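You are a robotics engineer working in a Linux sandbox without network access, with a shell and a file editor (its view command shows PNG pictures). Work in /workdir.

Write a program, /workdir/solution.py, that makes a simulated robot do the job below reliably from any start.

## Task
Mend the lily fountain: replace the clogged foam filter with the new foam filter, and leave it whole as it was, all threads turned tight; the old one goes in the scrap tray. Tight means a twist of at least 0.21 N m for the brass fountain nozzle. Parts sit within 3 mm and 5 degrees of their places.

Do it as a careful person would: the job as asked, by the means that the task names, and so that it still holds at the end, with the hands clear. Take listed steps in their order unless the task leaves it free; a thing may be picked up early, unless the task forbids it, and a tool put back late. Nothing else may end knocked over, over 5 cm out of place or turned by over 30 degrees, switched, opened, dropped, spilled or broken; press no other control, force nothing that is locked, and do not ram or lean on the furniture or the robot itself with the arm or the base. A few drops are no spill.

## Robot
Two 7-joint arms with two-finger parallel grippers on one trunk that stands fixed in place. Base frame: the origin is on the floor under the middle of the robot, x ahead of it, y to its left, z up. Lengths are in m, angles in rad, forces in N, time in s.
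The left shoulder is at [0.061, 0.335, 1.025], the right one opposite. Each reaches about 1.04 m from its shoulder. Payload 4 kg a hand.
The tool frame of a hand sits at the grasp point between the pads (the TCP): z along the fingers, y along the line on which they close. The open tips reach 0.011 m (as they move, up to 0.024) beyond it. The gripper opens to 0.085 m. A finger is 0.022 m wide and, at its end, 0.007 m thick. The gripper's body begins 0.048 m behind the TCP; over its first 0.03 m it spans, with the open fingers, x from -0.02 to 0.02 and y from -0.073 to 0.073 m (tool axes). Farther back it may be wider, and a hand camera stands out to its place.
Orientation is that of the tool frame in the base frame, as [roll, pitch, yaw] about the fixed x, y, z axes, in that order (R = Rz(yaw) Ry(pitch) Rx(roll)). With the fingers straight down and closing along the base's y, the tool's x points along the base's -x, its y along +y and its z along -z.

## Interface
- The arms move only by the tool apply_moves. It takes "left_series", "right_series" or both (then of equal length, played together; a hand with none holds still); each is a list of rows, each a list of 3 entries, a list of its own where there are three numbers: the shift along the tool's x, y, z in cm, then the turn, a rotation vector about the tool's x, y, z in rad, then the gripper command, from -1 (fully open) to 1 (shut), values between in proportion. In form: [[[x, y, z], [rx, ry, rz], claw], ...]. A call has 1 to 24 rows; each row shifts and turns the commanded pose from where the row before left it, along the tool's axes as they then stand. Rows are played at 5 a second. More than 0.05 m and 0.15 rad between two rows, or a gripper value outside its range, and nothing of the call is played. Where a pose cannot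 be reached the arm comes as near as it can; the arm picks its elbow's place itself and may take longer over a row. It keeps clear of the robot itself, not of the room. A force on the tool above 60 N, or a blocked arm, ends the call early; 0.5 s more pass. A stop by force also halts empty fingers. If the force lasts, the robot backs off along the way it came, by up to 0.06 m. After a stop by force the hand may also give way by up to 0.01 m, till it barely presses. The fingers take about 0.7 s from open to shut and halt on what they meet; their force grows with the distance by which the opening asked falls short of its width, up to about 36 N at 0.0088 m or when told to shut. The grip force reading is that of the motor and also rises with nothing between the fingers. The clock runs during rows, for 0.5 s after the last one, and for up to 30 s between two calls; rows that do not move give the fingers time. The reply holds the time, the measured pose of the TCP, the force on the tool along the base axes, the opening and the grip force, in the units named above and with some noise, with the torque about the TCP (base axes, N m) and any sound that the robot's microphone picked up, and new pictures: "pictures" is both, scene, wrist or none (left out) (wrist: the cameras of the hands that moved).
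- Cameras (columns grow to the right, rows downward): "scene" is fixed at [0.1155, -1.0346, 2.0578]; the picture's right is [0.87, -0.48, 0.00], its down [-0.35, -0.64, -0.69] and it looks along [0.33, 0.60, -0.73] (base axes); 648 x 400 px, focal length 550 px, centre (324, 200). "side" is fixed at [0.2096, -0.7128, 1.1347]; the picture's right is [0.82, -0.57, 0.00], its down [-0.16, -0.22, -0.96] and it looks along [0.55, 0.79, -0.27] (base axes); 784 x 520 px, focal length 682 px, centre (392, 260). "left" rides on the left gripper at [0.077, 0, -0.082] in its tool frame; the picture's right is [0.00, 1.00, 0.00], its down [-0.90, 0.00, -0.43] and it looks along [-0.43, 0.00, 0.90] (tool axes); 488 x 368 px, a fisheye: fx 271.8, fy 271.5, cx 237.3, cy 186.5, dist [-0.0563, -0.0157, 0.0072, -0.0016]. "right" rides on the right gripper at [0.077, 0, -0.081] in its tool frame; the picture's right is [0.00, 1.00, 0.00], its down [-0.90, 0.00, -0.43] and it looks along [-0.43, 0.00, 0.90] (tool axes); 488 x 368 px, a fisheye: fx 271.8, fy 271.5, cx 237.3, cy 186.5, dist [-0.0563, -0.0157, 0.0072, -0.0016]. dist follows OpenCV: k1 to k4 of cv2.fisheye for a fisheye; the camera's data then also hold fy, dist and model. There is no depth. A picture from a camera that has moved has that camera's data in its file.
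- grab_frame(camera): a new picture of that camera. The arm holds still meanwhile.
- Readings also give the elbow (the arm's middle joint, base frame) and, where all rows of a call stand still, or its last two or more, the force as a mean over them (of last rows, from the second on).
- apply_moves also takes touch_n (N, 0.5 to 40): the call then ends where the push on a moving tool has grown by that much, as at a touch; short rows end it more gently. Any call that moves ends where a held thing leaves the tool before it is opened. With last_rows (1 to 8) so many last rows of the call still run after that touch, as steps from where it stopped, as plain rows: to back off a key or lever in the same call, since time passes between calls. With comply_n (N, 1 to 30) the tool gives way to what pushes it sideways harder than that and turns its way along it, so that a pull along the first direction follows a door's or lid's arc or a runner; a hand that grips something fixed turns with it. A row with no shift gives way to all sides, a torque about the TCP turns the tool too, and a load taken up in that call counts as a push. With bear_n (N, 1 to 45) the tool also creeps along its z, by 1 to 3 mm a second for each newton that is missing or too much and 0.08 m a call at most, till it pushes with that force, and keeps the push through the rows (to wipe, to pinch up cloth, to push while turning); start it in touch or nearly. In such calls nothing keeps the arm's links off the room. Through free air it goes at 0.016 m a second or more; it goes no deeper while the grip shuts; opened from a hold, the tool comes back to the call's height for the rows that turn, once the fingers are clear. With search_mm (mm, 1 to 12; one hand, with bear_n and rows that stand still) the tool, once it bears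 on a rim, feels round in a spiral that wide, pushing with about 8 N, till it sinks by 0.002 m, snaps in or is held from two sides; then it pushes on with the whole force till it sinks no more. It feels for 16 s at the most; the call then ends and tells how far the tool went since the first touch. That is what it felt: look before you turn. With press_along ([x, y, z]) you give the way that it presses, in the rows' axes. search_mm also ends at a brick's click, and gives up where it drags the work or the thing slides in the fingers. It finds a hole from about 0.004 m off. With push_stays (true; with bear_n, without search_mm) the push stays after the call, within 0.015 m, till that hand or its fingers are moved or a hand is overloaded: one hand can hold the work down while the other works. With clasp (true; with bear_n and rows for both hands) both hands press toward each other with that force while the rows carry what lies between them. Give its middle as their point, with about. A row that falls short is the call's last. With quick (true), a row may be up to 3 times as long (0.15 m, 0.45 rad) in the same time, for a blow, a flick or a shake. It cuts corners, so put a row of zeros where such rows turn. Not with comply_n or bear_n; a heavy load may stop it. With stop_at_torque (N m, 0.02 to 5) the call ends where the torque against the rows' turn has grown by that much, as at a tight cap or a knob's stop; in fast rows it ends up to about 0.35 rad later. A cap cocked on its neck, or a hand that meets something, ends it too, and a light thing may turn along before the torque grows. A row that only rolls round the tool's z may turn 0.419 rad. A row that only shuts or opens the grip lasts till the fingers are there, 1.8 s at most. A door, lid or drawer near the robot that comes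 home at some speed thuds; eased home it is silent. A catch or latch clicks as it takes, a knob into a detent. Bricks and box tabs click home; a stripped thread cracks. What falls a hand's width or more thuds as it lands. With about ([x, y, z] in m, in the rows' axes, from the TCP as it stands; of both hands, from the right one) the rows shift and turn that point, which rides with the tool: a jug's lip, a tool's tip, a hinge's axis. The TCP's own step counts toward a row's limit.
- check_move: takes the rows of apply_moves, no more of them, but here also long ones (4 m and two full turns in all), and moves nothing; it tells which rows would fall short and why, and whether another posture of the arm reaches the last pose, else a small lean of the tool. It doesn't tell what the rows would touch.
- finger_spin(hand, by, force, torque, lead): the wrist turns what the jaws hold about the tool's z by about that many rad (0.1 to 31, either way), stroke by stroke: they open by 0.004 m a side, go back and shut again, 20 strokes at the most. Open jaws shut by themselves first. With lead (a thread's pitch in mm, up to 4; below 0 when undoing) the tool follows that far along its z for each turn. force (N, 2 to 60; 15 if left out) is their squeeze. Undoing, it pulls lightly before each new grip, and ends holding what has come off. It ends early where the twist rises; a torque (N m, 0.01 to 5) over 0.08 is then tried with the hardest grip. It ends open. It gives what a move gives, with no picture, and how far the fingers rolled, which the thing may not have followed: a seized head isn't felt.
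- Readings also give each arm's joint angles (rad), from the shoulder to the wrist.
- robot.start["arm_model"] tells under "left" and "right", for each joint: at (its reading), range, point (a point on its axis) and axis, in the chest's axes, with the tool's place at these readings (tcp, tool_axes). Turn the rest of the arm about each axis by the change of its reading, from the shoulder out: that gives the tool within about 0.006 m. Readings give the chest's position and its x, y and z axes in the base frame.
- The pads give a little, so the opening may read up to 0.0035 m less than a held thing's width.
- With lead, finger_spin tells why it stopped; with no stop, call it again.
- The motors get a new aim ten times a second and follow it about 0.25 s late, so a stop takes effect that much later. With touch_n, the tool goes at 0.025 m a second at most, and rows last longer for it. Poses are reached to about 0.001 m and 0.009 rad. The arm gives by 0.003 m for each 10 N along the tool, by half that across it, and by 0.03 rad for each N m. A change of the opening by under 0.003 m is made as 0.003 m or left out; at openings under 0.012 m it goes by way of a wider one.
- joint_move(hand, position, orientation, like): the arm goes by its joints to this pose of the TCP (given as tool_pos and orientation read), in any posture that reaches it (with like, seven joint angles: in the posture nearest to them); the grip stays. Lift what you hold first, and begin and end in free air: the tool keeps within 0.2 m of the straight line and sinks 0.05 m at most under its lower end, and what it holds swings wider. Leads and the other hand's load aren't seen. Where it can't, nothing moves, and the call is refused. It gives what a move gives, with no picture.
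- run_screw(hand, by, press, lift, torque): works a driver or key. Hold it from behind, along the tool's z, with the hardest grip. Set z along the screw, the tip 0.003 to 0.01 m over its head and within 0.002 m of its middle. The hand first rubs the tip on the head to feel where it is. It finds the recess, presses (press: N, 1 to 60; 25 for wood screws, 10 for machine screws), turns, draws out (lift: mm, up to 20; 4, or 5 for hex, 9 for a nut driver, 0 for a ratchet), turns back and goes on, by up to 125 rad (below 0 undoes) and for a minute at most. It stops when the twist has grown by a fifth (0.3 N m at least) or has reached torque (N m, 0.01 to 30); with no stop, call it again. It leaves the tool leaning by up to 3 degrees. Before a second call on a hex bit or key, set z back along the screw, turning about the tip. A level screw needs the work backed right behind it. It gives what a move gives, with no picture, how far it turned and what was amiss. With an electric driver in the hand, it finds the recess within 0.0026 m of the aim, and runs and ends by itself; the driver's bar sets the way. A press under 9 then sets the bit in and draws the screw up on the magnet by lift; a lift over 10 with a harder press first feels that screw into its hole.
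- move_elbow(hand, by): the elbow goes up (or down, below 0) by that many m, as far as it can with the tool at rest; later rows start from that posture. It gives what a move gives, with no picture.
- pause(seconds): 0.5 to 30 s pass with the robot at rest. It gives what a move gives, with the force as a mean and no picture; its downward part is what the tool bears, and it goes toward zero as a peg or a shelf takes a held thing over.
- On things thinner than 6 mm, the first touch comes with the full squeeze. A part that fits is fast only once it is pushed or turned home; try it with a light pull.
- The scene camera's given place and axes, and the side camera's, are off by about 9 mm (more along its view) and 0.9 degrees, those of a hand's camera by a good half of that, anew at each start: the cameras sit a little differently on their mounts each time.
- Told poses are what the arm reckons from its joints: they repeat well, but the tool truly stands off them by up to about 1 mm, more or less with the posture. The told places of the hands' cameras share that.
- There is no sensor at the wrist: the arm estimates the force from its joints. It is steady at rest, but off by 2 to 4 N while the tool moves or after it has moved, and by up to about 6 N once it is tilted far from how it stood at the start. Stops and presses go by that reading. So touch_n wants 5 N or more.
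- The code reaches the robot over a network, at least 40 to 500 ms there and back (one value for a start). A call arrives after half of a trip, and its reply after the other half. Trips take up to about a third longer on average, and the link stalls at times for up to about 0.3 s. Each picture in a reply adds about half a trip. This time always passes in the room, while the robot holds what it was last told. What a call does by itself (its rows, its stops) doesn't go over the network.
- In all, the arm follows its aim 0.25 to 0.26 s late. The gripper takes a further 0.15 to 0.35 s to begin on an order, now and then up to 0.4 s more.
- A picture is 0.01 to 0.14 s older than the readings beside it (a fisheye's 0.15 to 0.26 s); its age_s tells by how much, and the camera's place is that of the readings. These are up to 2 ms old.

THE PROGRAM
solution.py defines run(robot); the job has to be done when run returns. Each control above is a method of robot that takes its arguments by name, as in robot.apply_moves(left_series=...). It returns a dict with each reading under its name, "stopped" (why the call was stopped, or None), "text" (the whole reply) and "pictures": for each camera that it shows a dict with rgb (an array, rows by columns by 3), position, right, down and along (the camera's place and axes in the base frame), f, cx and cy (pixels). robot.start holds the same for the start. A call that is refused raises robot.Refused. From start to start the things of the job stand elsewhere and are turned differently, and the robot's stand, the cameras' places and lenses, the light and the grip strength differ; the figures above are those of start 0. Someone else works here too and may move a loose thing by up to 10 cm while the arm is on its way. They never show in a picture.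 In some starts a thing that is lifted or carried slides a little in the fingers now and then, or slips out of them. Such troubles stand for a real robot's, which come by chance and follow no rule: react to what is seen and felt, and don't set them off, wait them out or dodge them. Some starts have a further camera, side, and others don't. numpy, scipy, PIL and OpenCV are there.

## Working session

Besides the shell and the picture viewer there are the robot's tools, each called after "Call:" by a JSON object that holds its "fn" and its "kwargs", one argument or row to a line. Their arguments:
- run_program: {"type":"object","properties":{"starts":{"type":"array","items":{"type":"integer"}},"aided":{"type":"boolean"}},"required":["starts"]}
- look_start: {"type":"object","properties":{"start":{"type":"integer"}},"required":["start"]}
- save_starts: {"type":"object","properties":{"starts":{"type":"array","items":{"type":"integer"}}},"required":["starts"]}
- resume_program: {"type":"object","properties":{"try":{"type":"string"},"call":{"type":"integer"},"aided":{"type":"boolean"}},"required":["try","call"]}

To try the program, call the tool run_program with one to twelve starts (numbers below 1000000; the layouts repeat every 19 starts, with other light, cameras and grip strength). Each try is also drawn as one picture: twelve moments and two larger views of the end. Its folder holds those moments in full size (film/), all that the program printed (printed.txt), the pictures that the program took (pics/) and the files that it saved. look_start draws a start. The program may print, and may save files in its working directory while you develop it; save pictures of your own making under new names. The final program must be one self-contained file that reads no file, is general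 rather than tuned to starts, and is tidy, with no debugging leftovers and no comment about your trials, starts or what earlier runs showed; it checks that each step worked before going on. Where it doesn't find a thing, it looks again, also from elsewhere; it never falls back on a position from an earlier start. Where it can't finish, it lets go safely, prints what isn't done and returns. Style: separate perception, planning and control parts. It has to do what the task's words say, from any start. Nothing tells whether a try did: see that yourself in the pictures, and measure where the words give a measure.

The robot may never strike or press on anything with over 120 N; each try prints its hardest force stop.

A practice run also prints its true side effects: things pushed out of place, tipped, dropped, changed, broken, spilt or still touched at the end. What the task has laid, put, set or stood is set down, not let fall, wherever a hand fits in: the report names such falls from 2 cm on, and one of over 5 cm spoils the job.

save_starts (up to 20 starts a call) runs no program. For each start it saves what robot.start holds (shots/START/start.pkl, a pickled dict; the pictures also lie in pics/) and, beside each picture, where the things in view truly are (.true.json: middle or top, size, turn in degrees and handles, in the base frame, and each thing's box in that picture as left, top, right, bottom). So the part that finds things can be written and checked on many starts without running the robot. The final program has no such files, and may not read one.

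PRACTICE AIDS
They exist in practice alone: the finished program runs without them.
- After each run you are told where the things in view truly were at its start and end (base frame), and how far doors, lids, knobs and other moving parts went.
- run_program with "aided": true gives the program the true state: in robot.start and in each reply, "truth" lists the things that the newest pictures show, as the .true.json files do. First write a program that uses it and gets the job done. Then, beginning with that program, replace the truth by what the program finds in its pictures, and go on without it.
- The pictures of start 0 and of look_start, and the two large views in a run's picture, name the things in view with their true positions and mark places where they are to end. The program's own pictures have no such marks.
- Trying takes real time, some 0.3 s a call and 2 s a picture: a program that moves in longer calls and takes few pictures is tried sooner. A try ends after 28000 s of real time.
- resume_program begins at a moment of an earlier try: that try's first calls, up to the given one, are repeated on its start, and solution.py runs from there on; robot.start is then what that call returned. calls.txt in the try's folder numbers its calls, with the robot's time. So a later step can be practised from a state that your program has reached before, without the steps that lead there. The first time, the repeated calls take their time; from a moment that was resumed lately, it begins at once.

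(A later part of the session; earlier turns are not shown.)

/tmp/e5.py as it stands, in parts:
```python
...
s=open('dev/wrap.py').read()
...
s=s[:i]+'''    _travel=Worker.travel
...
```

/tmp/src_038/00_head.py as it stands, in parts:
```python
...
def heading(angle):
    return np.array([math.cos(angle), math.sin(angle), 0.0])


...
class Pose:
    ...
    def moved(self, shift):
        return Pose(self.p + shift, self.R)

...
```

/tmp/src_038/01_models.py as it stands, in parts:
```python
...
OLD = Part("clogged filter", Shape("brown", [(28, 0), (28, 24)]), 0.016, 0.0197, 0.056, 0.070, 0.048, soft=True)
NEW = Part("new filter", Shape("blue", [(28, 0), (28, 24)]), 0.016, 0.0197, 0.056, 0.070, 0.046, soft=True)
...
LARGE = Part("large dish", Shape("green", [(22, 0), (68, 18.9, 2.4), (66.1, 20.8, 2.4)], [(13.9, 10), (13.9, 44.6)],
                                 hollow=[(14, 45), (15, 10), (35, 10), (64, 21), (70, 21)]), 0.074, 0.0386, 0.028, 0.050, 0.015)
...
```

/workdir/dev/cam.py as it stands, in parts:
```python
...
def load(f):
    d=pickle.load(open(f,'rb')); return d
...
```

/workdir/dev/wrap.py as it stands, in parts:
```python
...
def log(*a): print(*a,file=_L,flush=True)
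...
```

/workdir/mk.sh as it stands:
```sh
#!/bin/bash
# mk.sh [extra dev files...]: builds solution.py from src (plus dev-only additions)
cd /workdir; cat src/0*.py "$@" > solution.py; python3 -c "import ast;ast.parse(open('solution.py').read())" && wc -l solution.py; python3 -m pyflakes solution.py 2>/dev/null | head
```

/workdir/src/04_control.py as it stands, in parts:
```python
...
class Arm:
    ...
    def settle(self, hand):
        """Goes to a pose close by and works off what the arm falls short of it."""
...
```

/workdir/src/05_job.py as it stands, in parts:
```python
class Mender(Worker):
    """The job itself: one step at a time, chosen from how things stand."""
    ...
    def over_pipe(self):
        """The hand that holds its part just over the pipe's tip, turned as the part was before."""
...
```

View /tmp/v.png

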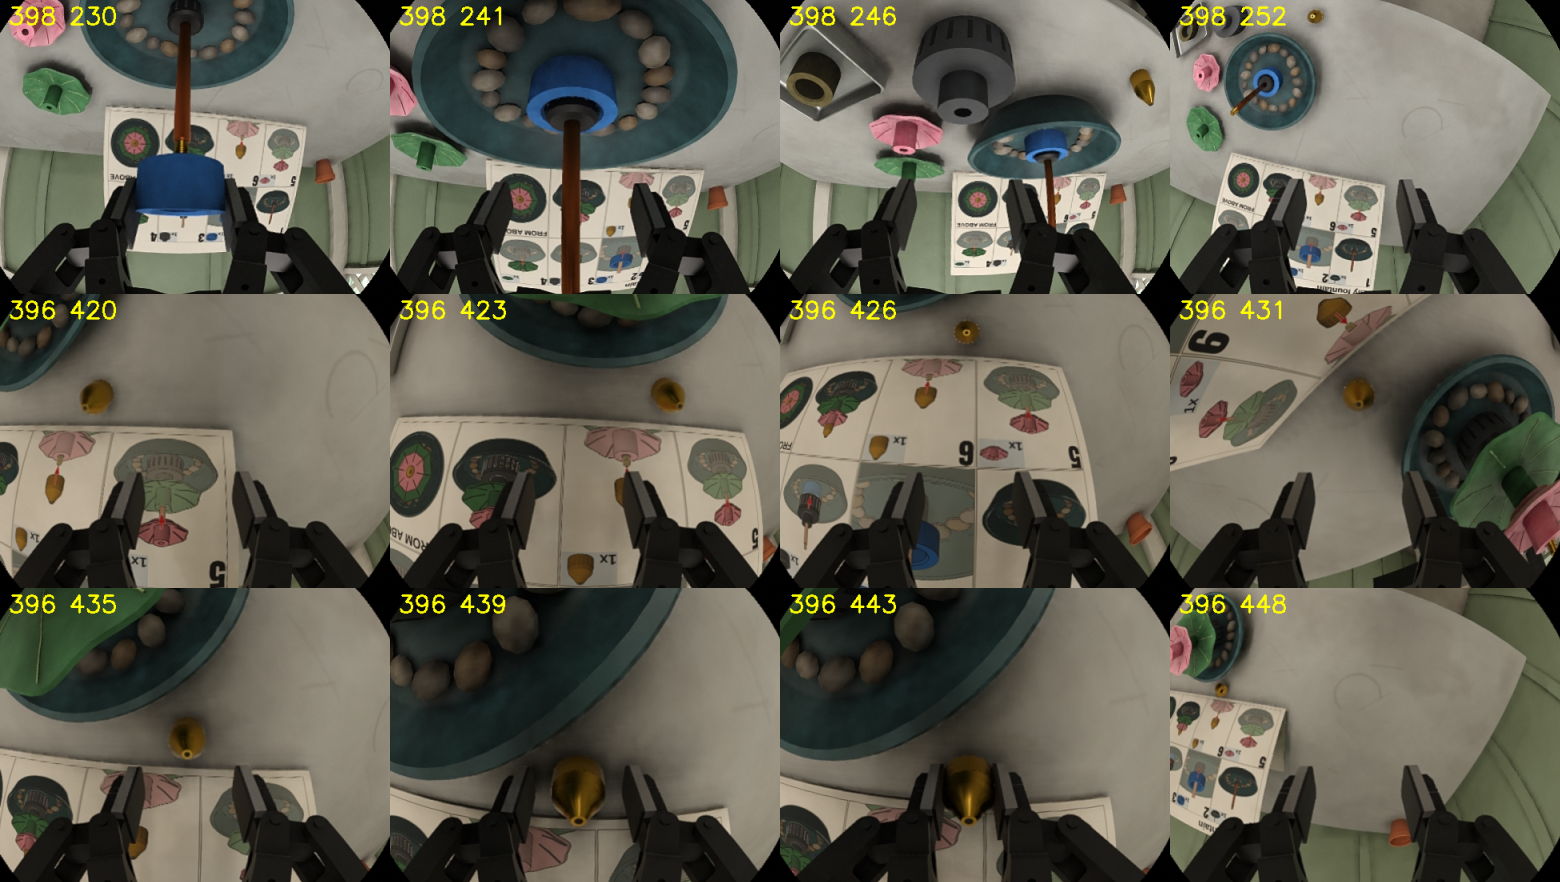

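```bash
cd /workdir; sed -n '/deliberate drops/,$p' dev/wrap.py | cut -c1-260; python3 -c "
import json;d=json.load(open('dev/drops_old.json'));print(len(d));print(str(d)[:1500])"
```

```text
# deliberate drops, to practise the recovery
import os as _os, json as _json
_K=_os.getcwd().split('start')[-1].split('_')[0]
_D=_json.load(open('/workdir/dev/drops.json')).get(_K)
if _D and 'gap' in _D:
    _park=Worker.park
    def _p(s):
        if _D.get('done') or not s.part.name.startswith(_D['part']): return _park(s)
        site,part=s.site,s.part; relief=site.relief(0.003); far=cv2.distanceTransform((~site.leaflet).astype('u1'),cv2.DIST_L2,5)*CELL
        room=cv2.distanceTransform((site.ground&(site.heights()==0)).astype('u1'),cv2.DIST_L2,5)*CELL
        spots=grid_points(site.table)[(abs(far-part.shape.radius-_D['gap'])<0.002)&(room>part.shape.radius)][::3]
        for spot in sorted(spots,key=lambda p:abs(p[1]-site.foot[1]-_D['dy'])+0.3*p[0]):
            for az in swings(spot,5.8):
                hand=placing(part,s.held,spot,az,resting_tilt(part,s.held))
                if workable(hand,relief,hand_points(part.opening)) and route(site,s.arm.hand,hand.moved(HOVER),s.body(),0.015):
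                    g=site.ground.copy(); _D['done']=1; s.set_down(hand); log('DROP parked',spot); site.ground=g; site.lose(part); return
        log('no spot'); _D['done']=1; _park(s)
    Worker.park=_p
elif _D:
    _travel=Worker.travel
    def _t(s,goal):
        if _D.get('done') or s.part is None or not s.part.name.startswith(_D['part']): return _travel(s,goal)
        _D['n']=_D.get('n',1)-1
        if _D['n']>0: return _travel(s,goal)
        _D['done']=1; arm=s.arm; part=s.part
        poses=[arm.pose]+[h.pose for h in straightened(route(s.site,arm.hand,goal,s.body(),0.015))]
        rows=[r for a,b in zip(poses,poses[1:]) for r in rows_between(a,b,arm.claw,0.02)]
        k=_D['row']%len(rows); arm.claw=1-2*(part.opening+0.005)/FULL_OPENING
        rows=rows[:k]+[[r[0],r[1],arm.claw] for r in (rows[k:]+[[[0,0,0],[0,0,0],0]]*5)[:6]]
        log('DROP',_D,len(rows)); arm.play(rows); arm.wait(1.5); raise Lost
    Worker.travel=_t
if _D:
    _step=Mender.step
    def _s(s):
        if _D.get('done') and _D.get('stop',1) and not s.part and all(s.site.stands(p) or s.site.in_tray(p) for p in s.site.loose): log('RECOVERED'); print('RECOVERED'); return False
        return _step(s)
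    Mender.step=_s
_run=run
def run(robot):
    global _L
    _L=open('log.txt','w'); t=_time.time()
    for x in robot.start.get('truth') or []: _T[x['name']]=x
    try: _run(_Robot(robot))
    except Exception: _tb.print_exc(file=_L); _L.flush(); print(_tb.format_exc()[-600:])
    log('real',_time.time()-t)
12
{'0': {'part': 'nozzle', 'row': 2}, '1': {'part': 'nozzle', 'row': 4}, '3': {'part': 'nozzle', 'row': 6}, '4': {'part': 'small', 'row': 1}, '5': {'part': 'small', 'row': 3}, '8': {'part': 'small', 'row': 5}, '10': {'part': 'large', 'row': 1}, '11': {'part': 'large', 'row': 3}, '12': {'part': 'large', 'row': 5}, '13': {'part': 'pump', 'row': 1}, '14': {'part': 'pump', 'row': 3}, '15': {'part': 'nozzle', 'row': 1}}
```

```bash
cd /workdir; cat > dev/drops.json <<'E'
{"0":{"part":"nozzle","row":2},"1":{"part":"nozzle","row":4},"3":{"part":"nozzle","row":6},"15":{"part":"nozzle","row":1},"13":{"part":"pump","row":1},"14":{"part":"pump","row":3},"5":{"part":"small","row":3},"11":{"part":"large","row":3}}
E
cat > dev/jam.py <<'E'


_on = Mender.slide_on
_J = {'394': 0.0045, '6': 0.005, '7': -0.005}
def _jam(s):
    d = _J.pop(_K, None) if s.part is NEW else None
    if d: s.arm.settle(s.over_pipe().moved(d * heading(s.azimuth))); log('JAM')
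    return _on(s)
Mender.slide_on = _jam
_rp = Mender.reach_over_pipe
_F = {'9': {LARGE: (0.006, 0.004, 0), OLD: (-0.02, 0.015, 0)}}
def _off(s, part):
    d = _F.get(_K, {}).pop(part, None)
    if d: s.site.foot = s.site.foot + d; log('OFFSET')
    return _rp(s, part)
Mender.reach_over_pipe = _off
E
./mk.sh dev/wrap.py dev/jam.py
```

```text
2048 solution.py
```

Call:
{"fn": "run_program", "kwargs": {
  "starts": [394,6,7,9,0,1,3,15,13,14,5,11],
  "aided": true
}}

```text
start 394: the program ran to its end; ended at 840 s after 501 calls; force stops 0; side effects: none; picture: runs/039_start394/film.png
truly, at the start (base frame, m): fountain basin middle [0.58, 0.045, 0.826], turned -109.0 degrees; new foam filter middle [0.654, 0.25, 0.752], turned -17.0 degrees; pump cover middle [0.58, 0.045, 0.785], turned -109.0 degrees; large lily dish middle [0.58, 0.045, 0.836], turned -109.0 degrees; small lily dish middle [0.58, 0.045, 0.879], turned -109.0 degrees; brass fountain nozzle middle [0.58, 0.045, 0.916], turned -109.0 degrees; scrap top [0.581, -0.184, 0.744], turned -88.0 degrees; scrap tray middle [0.581, -0.184, 0.751], turned -88.0 degrees
truly, at the end (base frame, m): fountain basin middle [0.58, 0.044, 0.826], turned -109.0 degrees; new foam filter middle [0.579, 0.044, 0.768], turned -18.0 degrees; pump cover middle [0.579, 0.045, 0.785], turned -110.0 degrees; large lily dish middle [0.579, 0.044, 0.836], turned -110.0 degrees; small lily dish middle [0.58, 0.045, 0.879], turned -109.0 degrees; brass fountain nozzle middle [0.58, 0.044, 0.916], turned 69.0 degrees; clogged foam filter middle [0.581, -0.182, 0.756], turned -125.0 degrees; scrap top [0.581, -0.184, 0.744], turned -88.0 degrees
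Trying again: the new filter doesn't sit right.
The fountain is mended and the clogged filter is in the scrap tray.

start 6: the program ran to its end; ended at 761 s after 454 calls; force stops 0; side effects: none; picture: runs/039_start6/film.png
truly, at the start (base frame, m): fountain basin middle [0.719, 0.105, 0.826], turned -90.0 degrees; new foam filter middle [0.691, 0.277, 0.752], turned -129.0 degrees; pump cover middle [0.719, 0.105, 0.785], turned -90.0 degrees; large lily dish middle [0.719, 0.105, 0.836], turned -90.0 degrees; small lily dish middle [0.719, 0.105, 0.879], turned -90.0 degrees; brass fountain nozzle middle [0.719, 0.105, 0.916], turned -90.0 degrees; scrap top [0.611, -0.104, 0.744], turned -74.0 degrees; scrap tray middle [0.611, -0.104, 0.751], turned -74.0 degrees
truly, at the end (base frame, m): fountain basin middle [0.719, 0.105, 0.826], turned -90.0 degrees; new foam filter middle [0.718, 0.104, 0.768], turned -126.0 degrees; pump cover middle [0.719, 0.104, 0.785], turned -91.0 degrees; large lily dish middle [0.719, 0.104, 0.836], turned -90.0 degrees; small lily dish middle [0.719, 0.104, 0.879], turned -98.0 degrees; brass fountain nozzle middle [0.719, 0.105, 0.916], turned 14.0 degrees; clogged foam filter middle [0.609, -0.103, 0.756], turned -109.0 degrees; scrap top [0.611, -0.104, 0.744], turned -74.0 degrees; scrap tray middle [0.611, -0.104, 0.751], turned -74.0 degrees
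Trying again: the new filter doesn't sit right.
The fountain is mended and the clogged filter is in the scrap tray.

start 7: the program ran to its end; ended at 1025 s after 642 calls; force stops 0; side effects: none; picture: runs/039_start7/film.png
truly, at the start (base frame, m): fountain basin middle [0.581, 0.164, 0.826], turned -98.0 degrees; new foam filter middle [0.631, 0.357, 0.752], turned -43.0 degrees; pump cover middle [0.581, 0.164, 0.785], turned -98.0 degrees; large lily dish middle [0.581, 0.164, 0.836], turned -98.0 degrees; small lily dish middle [0.581, 0.164, 0.879], turned -98.0 degrees; brass fountain nozzle middle [0.581, 0.164, 0.916], turned -98.0 degrees; scrap top [0.562, -0.159, 0.744], turned -88.0 degrees; scrap tray middle [0.562, -0.159, 0.751], turned -88.0 degrees
truly, at the end (base frame, m): fountain basin middle [0.581, 0.163, 0.826], turned -98.0 degrees; new foam filter middle [0.58, 0.163, 0.768], turned -95.0 degrees; pump cover middle [0.58, 0.163, 0.785], turned -98.0 degrees; large lily dish middle [0.581, 0.163, 0.836], turned -144.0 degrees; small lily dish middle [0.581, 0.163, 0.879], turned -98.0 degrees; brass fountain nozzle middle [0.581, 0.163, 0.916], turned 60.0 degrees; clogged foam filter middle [0.558, -0.156, 0.756], turned -124.0 degrees; scrap top [0.562, -0.159, 0.744], turned -88.0 degrees
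The nozzle has slipped out of the fingers.
Trying again: the new filter doesn't sit right.
The pump cover has slipped out of the fingers.
The large dish has slipped out of the fingers.
The fountain is mended and the clogged filter is in the scrap tray.

start 9: the program ran to its end; ended at 671 s after 415 calls; force stops 0; side effects: none; picture: runs/039_start9/film.png
truly, at the start (base frame, m): fountain basin middle [0.692, 0.1, 0.826], turned -71.0 degrees; new foam filter middle [0.583, 0.311, 0.752], turned 49.0 degrees; pump cover middle [0.692, 0.1, 0.785], turned -71.0 degrees; large lily dish middle [0.692, 0.1, 0.836], turned -71.0 degrees; small lily dish middle [0.692, 0.1, 0.879], turned -71.0 degrees; brass fountain nozzle middle [0.692, 0.1, 0.916], turned -71.0 degrees; scrap top [0.723, -0.137, 0.744], turned -87.0 degrees
truly, at the end (base frame, m): fountain basin middle [0.692, 0.1, 0.826], turned -71.0 degrees; new foam filter middle [0.692, 0.1, 0.768], turned 30.0 degrees; pump cover middle [0.692, 0.1, 0.785], turned -71.0 degrees; large lily dish middle [0.692, 0.101, 0.836], turned -71.0 degrees; small lily dish middle [0.692, 0.1, 0.879], turned -72.0 degrees; brass fountain nozzle middle [0.692, 0.1, 0.916], turned -42.0 degrees; clogged foam filter middle [0.722, -0.138, 0.756], turned -86.0 degrees; scrap top [0.723, -0.137, 0.744], turned -87.0 degrees
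The fountain is mended and the clogged filter is in the scrap tray.

start 0: the program ran to its end; ended at 415 s after 257 calls; force stops 0; side effects: none; picture: runs/039_start0/film.png
truly, at the start (base frame, m): fountain basin middle [0.623, -0.029, 0.826], turned -83.0 degrees; new foam filter middle [0.694, 0.31, 0.752], turned -90.0 degrees; pump cover middle [0.623, -0.029, 0.785], turned -83.0 degrees; large lily dish middle [0.623, -0.029, 0.836], turned -83.0 degrees; small lily dish middle [0.623, -0.029, 0.879], turned -83.0 degrees; brass fountain nozzle middle [0.623, -0.029, 0.916], turned -83.0 degrees; scrap top [0.722, -0.259, 0.744], turned -58.0 degrees
truly, at the end (base frame, m): fountain basin middle [0.623, -0.029, 0.826], turned -83.0 degrees; new foam filter middle [0.694, 0.31, 0.752], turned -90.0 degrees; pump cover middle [0.623, -0.029, 0.785], turned -83.0 degrees; large lily dish middle [0.623, -0.029, 0.836], turned -82.0 degrees; small lily dish middle [0.623, -0.028, 0.879], turned -95.0 degrees; brass fountain nozzle middle [0.544, 0.143, 0.757], turned -81.0 degrees; scrap top [0.722, -0.259, 0.744], turned -58.0 degrees
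The nozzle has slipped out of the fingers.
Trying again: something is in the way of the nozzle.
The nozzle has slipped out of the fingers.
RECOVERED
Not done: the clogged filter isn't in the scrap tray; the new filter isn't on the fountain; the nozzle isn't on the fountain; the nozzle isn't screwed tight.

start 1: the program ran to its end; ended at 278 s after 171 calls; force stops 0; side effects: none; picture: runs/039_start1/film.png
truly, at the start (base frame, m): fountain basin middle [0.634, 0.161, 0.826], turned -126.0 degrees; new foam filter middle [0.676, 0.371, 0.752], turned 122.0 degrees; pump cover middle [0.634, 0.161, 0.785], turned -126.0 degrees; large lily dish middle [0.634, 0.161, 0.836], turned -126.0 degrees; small lily dish middle [0.634, 0.161, 0.879], turned -126.0 degrees; brass fountain nozzle middle [0.634, 0.161, 0.916], turned -126.0 degrees; scrap top [0.611, -0.083, 0.744], turned -106.0 degrees; scrap tray middle [0.611, -0.083, 0.751], turned -106.0 degrees
truly, at the end (base frame, m): fountain basin middle [0.634, 0.161, 0.826], turned -126.0 degrees; new foam filter middle [0.676, 0.371, 0.752], turned 122.0 degrees; pump cover middle [0.634, 0.161, 0.785], turned -126.0 degrees; large lily dish middle [0.634, 0.161, 0.836], turned -126.0 degrees; small lily dish middle [0.74, 0.019, 0.76], turned -135.0 degrees; brass fountain nozzle middle [0.508, 0.058, 0.754], turned -53.0 degrees; scrap top [0.611, -0.083, 0.744], turned -106.0 degrees; scrap tray middle [0.611, -0.083, 0.751], turned -106.0 degrees
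The nozzle has slipped out of the fingers.
RECOVERED
Not done: the clogged filter isn't in the scrap tray; the new filter isn't on the fountain; the small dish isn't on the fountain; the nozzle isn't on the fountain; the nozzle isn't screwed tight.

start 3: the program ran to its end; ended at 769 s after 435 calls; force stops 0; side effects: ff spout is still touched; picture: runs/039_start3/film.png
truly, at the start (base frame, m): fountain basin middle [0.712, 0.135, 0.826], turned -60.0 degrees; new foam filter middle [0.707, 0.409, 0.752], turned -63.0 degrees; pump cover middle [0.712, 0.135, 0.785], turned -60.0 degrees; large lily dish middle [0.712, 0.135, 0.836], turned -60.0 degrees; small lily dish middle [0.712, 0.135, 0.879], turned -60.0 degrees; brass fountain nozzle middle [0.712, 0.135, 0.916], turned -60.0 degrees; scrap top [0.794, -0.12, 0.744], turned -127.0 degrees
truly, at the end (base frame, m): fountain basin middle [0.712, 0.135, 0.826], turned -60.0 degrees; new foam filter middle [0.707, 0.409, 0.752], turned -63.0 degrees; pump cover middle [0.713, 0.135, 0.785], turned -60.0 degrees; large lily dish middle [0.839, 0.439, 0.762], turned -35.0 degrees; small lily dish middle [0.599, 0.0, 0.76], turned -75.0 degrees; brass fountain nozzle middle [0.578, -0.102, 0.817], turned 108.0 degrees; scrap top [0.794, -0.12, 0.744], turned -127.0 degrees; scrap tray middle [0.794, -0.12, 0.751], turned -127.0 degrees
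The nozzle has slipped out of the fingers.
Trying again: something is in the way of the hand.
Trying again: something is in the way of the nozzle.
Trying again: something is in the way of the nozzle.
Trying again: something is in the way of the nozzle.
Trying again: something is in the way of the nozzle.
The work had to stop: something is in the way of the nozzle.
Withdrawing the hand had to stop: something is in the way of the nozzle.
Not done: the clogged filter isn't in the scrap tray; the new filter isn't on the fountain; the large dish isn't on the fountain; the small dish isn't on the fountain; the nozzle isn't on the fountain; the nozzle isn't screwed tight.

start 15: the program ran to its end; ended at 337 s after 188 calls; force stops 0; side effects: none; picture: runs/039_start15/film.png
truly, at the start (base frame, m): fountain basin middle [0.571, 0.135, 0.826], turned -116.0 degrees; new foam filter middle [0.659, 0.346, 0.752], turned -113.0 degrees; pump cover middle [0.571, 0.135, 0.785], turned -116.0 degrees; large lily dish middle [0.571, 0.135, 0.836], turned -116.0 degrees; small lily dish middle [0.571, 0.135, 0.879], turned -116.0 degrees; brass fountain nozzle middle [0.571, 0.135, 0.916], turned -116.0 degrees; scrap top [0.491, -0.091, 0.744], turned -93.0 degrees; scrap tray middle [0.491, -0.091, 0.751], turned -93.0 degrees
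truly, at the end (base frame, m): fountain basin middle [0.571, 0.135, 0.826], turned -116.0 degrees; new foam filter middle [0.659, 0.346, 0.752], turned -113.0 degrees; pump cover middle [0.571, 0.136, 0.785], turned -116.0 degrees; large lily dish middle [0.571, 0.136, 0.836], turned -116.0 degrees; small lily dish middle [0.571, 0.135, 0.879], turned -115.0 degrees; brass fountain nozzle middle [0.642, -0.056, 0.757], turned -135.0 degrees; scrap top [0.491, -0.091, 0.744], turned -93.0 degrees; scrap tray middle [0.491, -0.091, 0.751], turned -93.0 degrees
The nozzle has slipped out of the fingers.
The nozzle has slipped out of the fingers.
RECOVERED
Not done: the clogged filter isn't in the scrap tray; the new filter isn't on the fountain; the nozzle isn't on the fountain; the nozzle isn't screwed tight.

start 13: the program ran to its end; ended at 302 s after 187 calls; force stops 0; side effects: none; picture: runs/039_start13/film.png
truly, at the start (base frame, m): fountain basin middle [0.599, 0.169, 0.826], turned -83.0 degrees; new foam filter middle [0.557, 0.448, 0.752], turned -46.0 degrees; pump cover middle [0.599, 0.169, 0.785], turned -83.0 degrees; large lily dish middle [0.599, 0.169, 0.836], turned -83.0 degrees; small lily dish middle [0.599, 0.169, 0.879], turned -83.0 degrees; brass fountain nozzle middle [0.599, 0.169, 0.916], turned -83.0 degrees; scrap top [0.61, -0.077, 0.744], turned -74.0 degrees; scrap tray middle [0.61, -0.077, 0.751], turned -74.0 degrees
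truly, at the end (base frame, m): fountain basin middle [0.599, 0.169, 0.826], turned -83.0 degrees; new foam filter middle [0.557, 0.448, 0.752], turned -46.0 degrees; pump cover middle [0.62, 0.521, 0.769], turned -130.0 degrees; large lily dish middle [0.701, 0.4, 0.762], turned -74.0 degrees; small lily dish middle [0.72, 0.019, 0.76], turned -91.0 degrees; brass fountain nozzle middle [0.621, 0.32, 0.757], turned 83.0 degrees; clogged foam filter middle [0.599, 0.169, 0.768], turned -83.0 degrees; scrap top [0.61, -0.077, 0.744], turned -74.0 degrees; scrap tray middle [0.61, -0.077, 0.751], turned -74.0 degrees
The pump cover has slipped out of the fingers.
RECOVERED
Not done: the clogged filter isn't in the scrap tray; the new filter isn't on the fountain; the pump cover isn't on the fountain; the large dish isn't on the fountain; the small dish isn't on the fountain; the nozzle isn't on the fountain; the nozzle isn't screwed tight.

start 14: the program ran to its end; ended at 328 s after 179 calls; force stops 0; side effects: none; picture: runs/039_start14/film.png
truly, at the start (base frame, m): fountain basin middle [0.58, 0.045, 0.826], turned -109.0 degrees; new foam filter middle [0.654, 0.25, 0.752], turned -17.0 degrees; pump cover middle [0.58, 0.045, 0.785], turned -109.0 degrees; large lily dish middle [0.58, 0.045, 0.836], turned -109.0 degrees; small lily dish middle [0.58, 0.045, 0.879], turned -109.0 degrees; brass fountain nozzle middle [0.58, 0.045, 0.916], turned -109.0 degrees; scrap top [0.581, -0.184, 0.744], turned -88.0 degrees; scrap tray middle [0.581, -0.184, 0.751], turned -88.0 degrees
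truly, at the end (base frame, m): fountain basin middle [0.58, 0.044, 0.826], turned -109.0 degrees; new foam filter middle [0.654, 0.25, 0.752], turned -17.0 degrees; pump cover middle [0.48, -0.3, 0.769], turned -125.0 degrees; large lily dish middle [0.58, 0.4, 0.762], turned -73.0 degrees; small lily dish middle [0.699, -0.1, 0.76], turned -100.0 degrees; brass fountain nozzle middle [0.5, 0.279, 0.757], turned 101.0 degrees; clogged foam filter middle [0.58, 0.044, 0.768], turned -109.0 degrees; scrap top [0.581, -0.184, 0.744], turned -88.0 degrees
The pump cover has slipped out of the fingers.
RECOVERED
Not done: the clogged filter isn't in the scrap tray; the new filter isn't on the fountain; the pump cover isn't on the fountain; the large dish isn't on the fountain; the small dish isn't on the fountain; the nozzle isn't on the fountain; the nozzle isn't screwed tight.

start 5: the program ran to its end; ended at 255 s after 131 calls; force stops 0; side effects: none; picture: runs/039_start5/film.png
truly, at the start (base frame, m): fountain basin middle [0.562, 0.024, 0.826], turned -127.0 degrees; new foam filter middle [0.563, 0.263, 0.752], turned -62.0 degrees; pump cover middle [0.562, 0.024, 0.785], turned -127.0 degrees; large lily dish middle [0.562, 0.024, 0.836], turned -127.0 degrees; small lily dish middle [0.562, 0.024, 0.879], turned -127.0 degrees; brass fountain nozzle middle [0.562, 0.024, 0.916], turned -127.0 degrees; scrap top [0.661, -0.262, 0.744], turned -81.0 degrees
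truly, at the end (base frame, m): fountain basin middle [0.562, 0.025, 0.826], turned -127.0 degrees; new foam filter middle [0.563, 0.263, 0.752], turned -62.0 degrees; pump cover middle [0.562, 0.025, 0.785], turned -127.0 degrees; large lily dish middle [0.561, 0.025, 0.836], turned -127.0 degrees; small lily dish middle [0.699, -0.101, 0.76], turned 166.0 degrees; brass fountain nozzle middle [0.64, 0.158, 0.757], turned 60.0 degrees; scrap top [0.661, -0.262, 0.744], turned -81.0 degrees
The small dish has slipped out of the fingers.
RECOVERED
Not done: the clogged filter isn't in the scrap tray; the new filter isn't on the fountain; the small dish isn't on the fountain; the nozzle isn't on the fountain; the nozzle isn't screwed tight.

start 11: the program ran to its end; ended at 317 s after 174 calls; force stops 0; side effects: none; picture: runs/039_start11/film.png
truly, at the start (base frame, m): fountain basin middle [0.582, 0.135, 0.826], turned -37.0 degrees; new foam filter middle [0.618, 0.365, 0.752], turned 109.0 degrees; pump cover middle [0.582, 0.135, 0.785], turned -37.0 degrees; large lily dish middle [0.582, 0.135, 0.836], turned -37.0 degrees; small lily dish middle [0.582, 0.135, 0.879], turned -37.0 degrees; brass fountain nozzle middle [0.582, 0.135, 0.916], turned -37.0 degrees; scrap top [0.652, -0.115, 0.744], turned -104.0 degrees; scrap tray middle [0.652, -0.115, 0.751], turned -104.0 degrees
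truly, at the end (base frame, m): fountain basin middle [0.582, 0.135, 0.826], turned -37.0 degrees; new foam filter middle [0.618, 0.365, 0.752], turned 109.0 degrees; pump cover middle [0.582, 0.135, 0.785], turned -37.0 degrees; large lily dish middle [0.761, 0.32, 0.762], turned -35.0 degrees; small lily dish middle [0.719, 0.02, 0.76], turned -27.0 degrees; brass fountain nozzle middle [0.72, 0.2, 0.757], turned -31.0 degrees; scrap top [0.652, -0.115, 0.744], turned -104.0 degrees
The large dish has slipped out of the fingers.
RECOVERED
Not done: the clogged filter isn't in the scrap tray; the new filter isn't on the fountain; the large dish isn't on the fountain; the small dish isn't on the fountain; the nozzle isn't on the fountain; the nozzle isn't screwed tight.
```

```bash
cd /workdir; cp good_038.py solution.py; L=runs/039_start3/log.txt; n=$(grep -n "something is in the way of the hand" $L | head -1 | cut -d: -f1); sed -n "$((n-32)),$((n+62))p" $L | grep -v "snap\|fit in" | sed 's/ q \[[^]]*\]//' | cut -c1-215
```

```text
  =inspect nozzle True guess err [-8.4  1.9 15.8] lean 42/155 final err [-6.8 -0.2 15.9] lean 23/155
  =record nozzle [666.7 150.2 773.3] err [-6.8 -0.2 15.9] lean 23/155
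  =step STEP call 325 hold None stack ['clogg', 'pump '] loose {'new f': [706.0, 408.0, 739.0], 'nozzl': [667.0, 150.0, 773.0], 'small': [598.0, -0.0, 740.0], 'large': [839.0, 439.0, 740.0]}
#326 579s pick_up>grip 1 [0.6434, 0.1626, 0.9006] F [0.6, 0.2, 0.6] w 0.0491 0.0 
#327 584s travel>follow 24 [0.6571, 0.1506, 0.8921] F [-0.8, 0.2, -0.5] w 0.0491 0.0 
#328 586s travel>follow 5 [0.6594, 0.1495, 0.8621] F [-1.1, -1.1, -0.4] w 0.0491 0.0 
  =still_there nozzle True err [-6.8 -0.2 15.9] lean 23/155
#331 589s creep>follow 2 12 [0.6597, 0.149, 0.8325] F [-1.0, 0.0, 0.4] w 0.0491 0.0 
#332 592s lower>shift 8 7 [0.6601, 0.1493, 0.8024] F [-0.6, 1.0, 0.4] w 0.0491 0.1 
  =record nozzle [666.3 150.2 773.7] err [-7.1  0.  16.4] lean 23/155
  =still_there nozzle True err [-7.1  0.  16.4] lean 23/155
#335 594s pick_up>shift 1 [0.6588, 0.1487, 0.8022] F [-0.9, 0.3, -0.2] w 0.0491 0.0 
#336 596s close_on>grip 1 [0.6589, 0.1492, 0.8025] F [-0.2, 0.9, -0.2] w 0.0284 37.7 
#337 597s pick_up>shift 2 [0.6582, 0.1495, 0.8173] F [-0.7, 0.0, -1.0] w 0.0284 38.1 
  =check_load nozzle held [-4.4  0.2 30. ] tilt -0.26 err [-7.   0.2 15.8] lean 22/154
#340 601s travel>follow 8 [0.583, 0.2198, 0.8295] F [0.1, 1.3, -2.1] w 0.0284 38.4 
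  =check_load nozzle held [-8.1 -0.1 27.7] tilt -0.63 err [-3.3 -0.5 17.2] lean 21/171
#343 606s creep>follow 4 12 [0.5916, 0.2204, 0.7847] F [-0.7, 2.5, -0.9] w 0.0281 37.9 stopped in row 4 : the force on the tool changed by as much as was asked; the commanded pose now lies on the row's line, as far 
#344 608s creep>shift 4 [0.59, 0.2203, 0.8442] F [1.1, 1.7, -1.9] w 0.0281 37.8 
  !step Failure('something is in the way of the hand')
#345 612s travel>follow 16 [0.5009, 0.3596, 1.0814] F [-1.9, -0.7, -0.8] w 0.0281 37.6 
#348 616s travel>follow 13 [0.4902, 0.1202, 1.0881] F [-1.5, -0.2, -1.2] w 0.0281 37.6 
#351 621s travel>follow 14 [0.4491, -0.1196, 1.08] F [-0.8, 0.0, -1.1] w 0.0281 37.5 
  =step STEP call 353 hold nozzle stack ['clogg', 'pump '] loose {'new f': [706.0, 408.0, 739.0], 'small': [598.0, -0.0, 740.0], 'large': [839.0, 439.0, 740.0]}
#354 628s travel>follow 16 [0.5848, -0.0916, 0.8263] F [-0.3, 2.1, -1.7] w 0.0281 37.9 
  =check_load nozzle held [-8.9  0.  28.8] tilt -0.62 err [ 2.3  2.7 15.3] lean 1/166
#357 632s creep>follow 4 12 [0.5851, -0.0923, 0.7843] F [-2.5, 3.9, 6.5] w 0.0281 37.9 
#358 633s lower>shift 7 5 [0.5852, -0.0922, 0.7844] F [-1.4, 1.8, -1.4] w 0.0281 37.5 stopped in row 3 : the force on the tool changed by as much as was asked; the commanded pose now lies on the row's line, as far a
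#359 634s lower>shift 7 8 [0.5852, -0.0921, 0.7844] F [-0.7, 2.3, -0.7] w 0.0281 37.7 stopped in row 4 : the force on the tool changed by as much as was asked; the commanded pose now lies on the row's line, as far a
#360 636s set_down>shift 4 [0.5844, -0.0925, 0.844] F [-1.5, 2.2, -2.2] w 0.0281 38.4 
  !step Failure('something is in the way of the nozzle')
#361 641s travel>follow 24 [0.5095, 0.308, 1.0533] F [-0.3, 0.4, -2.5] w 0.0281 37.3 
#362 643s travel>follow 3 [0.4993, 0.36, 1.0808] F [-1.3, 0.4, 0.0] w 0.0281 38.1 
#365 647s travel>follow 13 [0.4888, 0.1203, 1.0907] F [-0.2, -0.2, -0.9] w 0.0281 37.3 
#368 652s travel>follow 14 [0.4504, -0.1205, 1.0797] F [-0.7, 0.7, -1.9] w 0.0281 38.1 
  =step STEP call 370 hold nozzle stack ['clogg', 'pump '] loose {'new f': [706.0, 408.0, 739.0], 'small': [598.0, -0.0, 740.0], 'large': [839.0, 439.0, 740.0]}
#371 659s travel>follow 16 [0.5844, -0.0927, 0.828] F [-0.6, 1.5, -1.9] w 0.0281 38.0 
  =check_load nozzle held [-8.7 -0.  28.8] tilt -0.61 err [ 2.9  2.2 15.4] lean 1/167
#374 663s creep>follow 4 12 [0.5848, -0.0925, 0.7845] F [-2.9, 2.3, 7.2] w 0.0281 37.5 
#375 664s lower>shift 7 5 [0.5849, -0.0923, 0.7845] F [-1.0, 1.7, -0.9] w 0.0281 38.2 stopped in row 3 : the force on the tool changed by as much as was asked; the commanded pose now lies on the row's line, as far a
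#376 666s lower>shift 7 8 [0.5849, -0.0922, 0.7845] F [-0.4, 1.3, -1.0] w 0.0281 37.7 stopped in row 4 : the force on the tool changed by as much as was asked; the commanded pose now lies on the row's line, as far a
#377 667s set_down>shift 4 [0.5852, -0.0919, 0.8452] F [0.0, 1.3, -2.3] w 0.0281 37.6 
  !step Failure('something is in the way of the nozzle')
#378 672s travel>follow 24 [0.509, 0.308, 1.0514] F [-1.0, -0.9, -0.9] w 0.0281 38.0 
#379 674s travel>follow 3 [0.5, 0.3598, 1.0793] F [-0.8, -0.6, -0.6] w 0.0281 37.9 
#382 678s travel>follow 14 [0.4886, 0.1203, 1.0901] F [-0.4, 0.8, -1.8] w 0.0281 38.0 
#385 683s travel>follow 14 [0.4492, -0.1196, 1.0781] F [-2.1, 1.1, -1.1] w 0.0281 37.8 
  =step STEP call 387 hold nozzle stack ['clogg', 'pump '] loose {'new f': [706.0, 408.0, 739.0], 'small': [598.0, -0.0, 740.0], 'large': [839.0, 439.0, 740.0]}
#388 690s travel>follow 16 [0.585, -0.0922, 0.8285] F [-0.5, 2.2, -0.9] w 0.0281 37.6 
  =check_load nozzle held [-8.6  0.1 28.8] tilt -0.60 err [ 2.3  2.9 15.9] lean 1/168
#391 694s creep>follow 4 12 [0.5855, -0.0922, 0.7847] F [-3.7, 4.5, 7.7] w 0.0281 37.7 
#392 695s lower>shift 7 5 [0.5856, -0.0921, 0.7847] F [-1.8, 2.6, -0.5] w 0.0281 37.9 stopped in row 3 : the force on the tool changed by as much as was asked; the commanded pose now lies on the row's line, as far a
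#393 696s lower>shift 7 8 [0.5856, -0.0919, 0.7847] F [-1.7, 2.9, -0.7] w 0.0281 37.6 stopped in row 3 : the force on the tool changed by as much as was asked; the commanded pose now lies on the row's line, as far a
#394 698s set_down>shift 4 [0.5854, -0.0926, 0.8455] F [-0.9, 1.7, -1.6] w 0.0281 37.9 
  !step Failure('something is in the way of the nozzle')
#395 703s travel>follow 24 [0.5092, 0.3084, 1.0505] F [0.0, 0.2, -1.4] w 0.0281 37.5 
#396 704s travel>follow 3 [0.4998, 0.3605, 1.0777] F [-0.2, -1.6, -2.1] w 0.0281 38.0 
```

```bash
cd /workdir; L=runs/039_start1/log.txt; tail -50 $L | grep -v "snap" | sed 's/ q \[[^]]*\]//' | cut -c1-215
```

```text
#129 216s travel>follow 10 [0.4904, 0.1196, 1.0909] F [-0.5, 1.1, 0.2] w 0.0376 0.0 
#132 220s travel>follow 10 [0.4498, -0.1205, 1.0797] F [-1.5, 1.1, -0.7] w 0.0376 0.1 
     find_part in search: [([549.0, 88.0, 747.0], 0.24, 0.85), ([649.0, 161.0, 887.0], 2.56, 0.36), ([751.0, 260.0, 743.0], 0.52, 0.18)]
#135 227s travel>follow 14 [0.5541, 0.1929, 0.9101] F [-2.3, 0.3, -0.1] w 0.0376 0.1 
#138 231s travel>follow 9 [0.5693, 0.0123, 0.8581] F [-0.8, -0.4, 0.2] w 0.0376 0.0 
#141 234s travel>follow 6 [0.6194, 0.0897, 0.9455] F [-2.5, 0.6, -0.8] w 0.0376 0.0 
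#144 241s travel>follow 24 [0.5509, 0.0891, 0.9314] F [0.9, 2.2, 0.8] w 0.0376 0.1 
#145 242s travel>follow 1 [0.5485, 0.0896, 0.93] F [0.2, 0.9, 0.8] w 0.0376 0.0 
     find_part in inspect: [([548.0, 91.0, 746.0], 0.08, 0.67), ([565.0, 92.0, 908.0], 1.04, 0.09)]
  =inspect nozzle True guess err [-6.1 -4.1 11. ] lean 14/124 final err [-5.3 -5.3 10.5] lean 5/124
  =record nozzle [548.2  91.1 745.6] err [-5.3 -5.3 10.5] lean 5/124
  =step STEP call 147 hold None stack ['clogg', 'pump ', 'large'] loose {'new f': [675.0, 372.0, 740.0], 'nozzl': [548.0, 91.0, 746.0], 'small': [740.0, 20.0, 740.0]}
#148 246s pick_up>grip 1 [0.5485, 0.0896, 0.93] F [0.2, 0.9, 0.8] w 0.0495 0.0 
#149 250s travel>follow 17 [0.5423, 0.0862, 0.8287] F [-2.3, 0.6, 1.3] w 0.0495 0.0 
  =record nozzle [549.4  90.8 745.6] err [-4.  -5.8 10.5] lean 6/124
  =still_there nozzle True err [-4.  -5.8 10.5] lean 6/124
#152 253s creep>follow 3 12 [0.5443, 0.0849, 0.7989] F [-2.2, 0.6, 1.3] w 0.0495 0.1 
#153 255s lower>shift 8 7 [0.5446, 0.0853, 0.7695] F [-0.3, 0.7, 1.3] w 0.0495 0.1 
  =record nozzle [551.   91.8 745.3] err [-2.4 -4.9 10.2] lean 6/124
  =still_there nozzle True err [-2.4 -4.9 10.2] lean 6/124
#156 258s pick_up>shift 1 [0.5453, 0.0868, 0.7698] F [-1.7, -0.2, 1.5] w 0.0495 0.1 
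#157 259s close_on>grip 1 [0.5453, 0.0866, 0.7699] F [-1.4, -0.4, 1.5] w 0.0275 35.8 
#158 260s pick_up>shift 2 [0.545, 0.0859, 0.7845] F [-0.8, 0.5, 0.0] w 0.0275 35.4 
     fit in near: sup 0.62 d [ 2.2  1.5 -3.2]
     fit in near: sup 0.62 d [ 1.8  1.1 -2.3]
  =check_load nozzle held [-6.1 -0.3 28. ] tilt -0.00 err [-2.3 -2.3  7.2] lean 8/125
#161 264s travel>follow 6 [0.5162, 0.0567, 0.8276] F [-1.0, 1.2, -1.4] w 0.0275 35.9 
     fit in near: sup 0.62 d [ 0.7  0.3 -1.2]
  =check_load nozzle held [-6.8 -0.5 29.2] tilt -0.03 err [-0.8 -0.5  6.8] lean 1/135
#164 268s creep>follow 4 12 [0.5148, 0.0569, 0.7779] F [-2.3, -0.6, -1.6] w 0.0275 35.6 
#165 270s lower>shift 5 5 [0.5144, 0.0568, 0.7735] F [-1.6, -0.5, 0.2] w 0.0275 35.8 stopped in row 5 : the force on the tool changed by as much as was asked; the commanded pose now lies on the row's line, as far al
#166 271s lower>shift 3 8 [0.5145, 0.0567, 0.7734] F [-1.9, 0.4, 0.0] w 0.0275 35.9 stopped in row 3 : the force on the tool changed by as much as was asked; the commanded pose now lies on the row's line, as far alo
#167 272s let_go>grip 1 [0.5144, 0.0567, 0.7734] F [-1.5, 0.1, -0.6] w 0.0363 0.1 
#168 273s set_down>shift 3 [0.5141, 0.0573, 0.8331] F [0.3, 0.3, -2.1] w 0.0363 0.1 
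  =record nozzle [506.4  58.  739.4] err [-1.  -0.6  2.4] lean 3/90
  =step STEP call 170 hold None stack ['clogg', 'pump ', 'large'] loose {'new f': [675.0, 372.0, 740.0], 'small': [740.0, 20.0, 740.0], 'nozzl': [506.0, 58.0, 740.0]}
RECOVERED
#171 278s travel>follow 12 [0.4594, 0.1215, 1.09] F [-0.1, 0.8, -0.7] w 0.0363 0.0 
real 359.6972556114197
```

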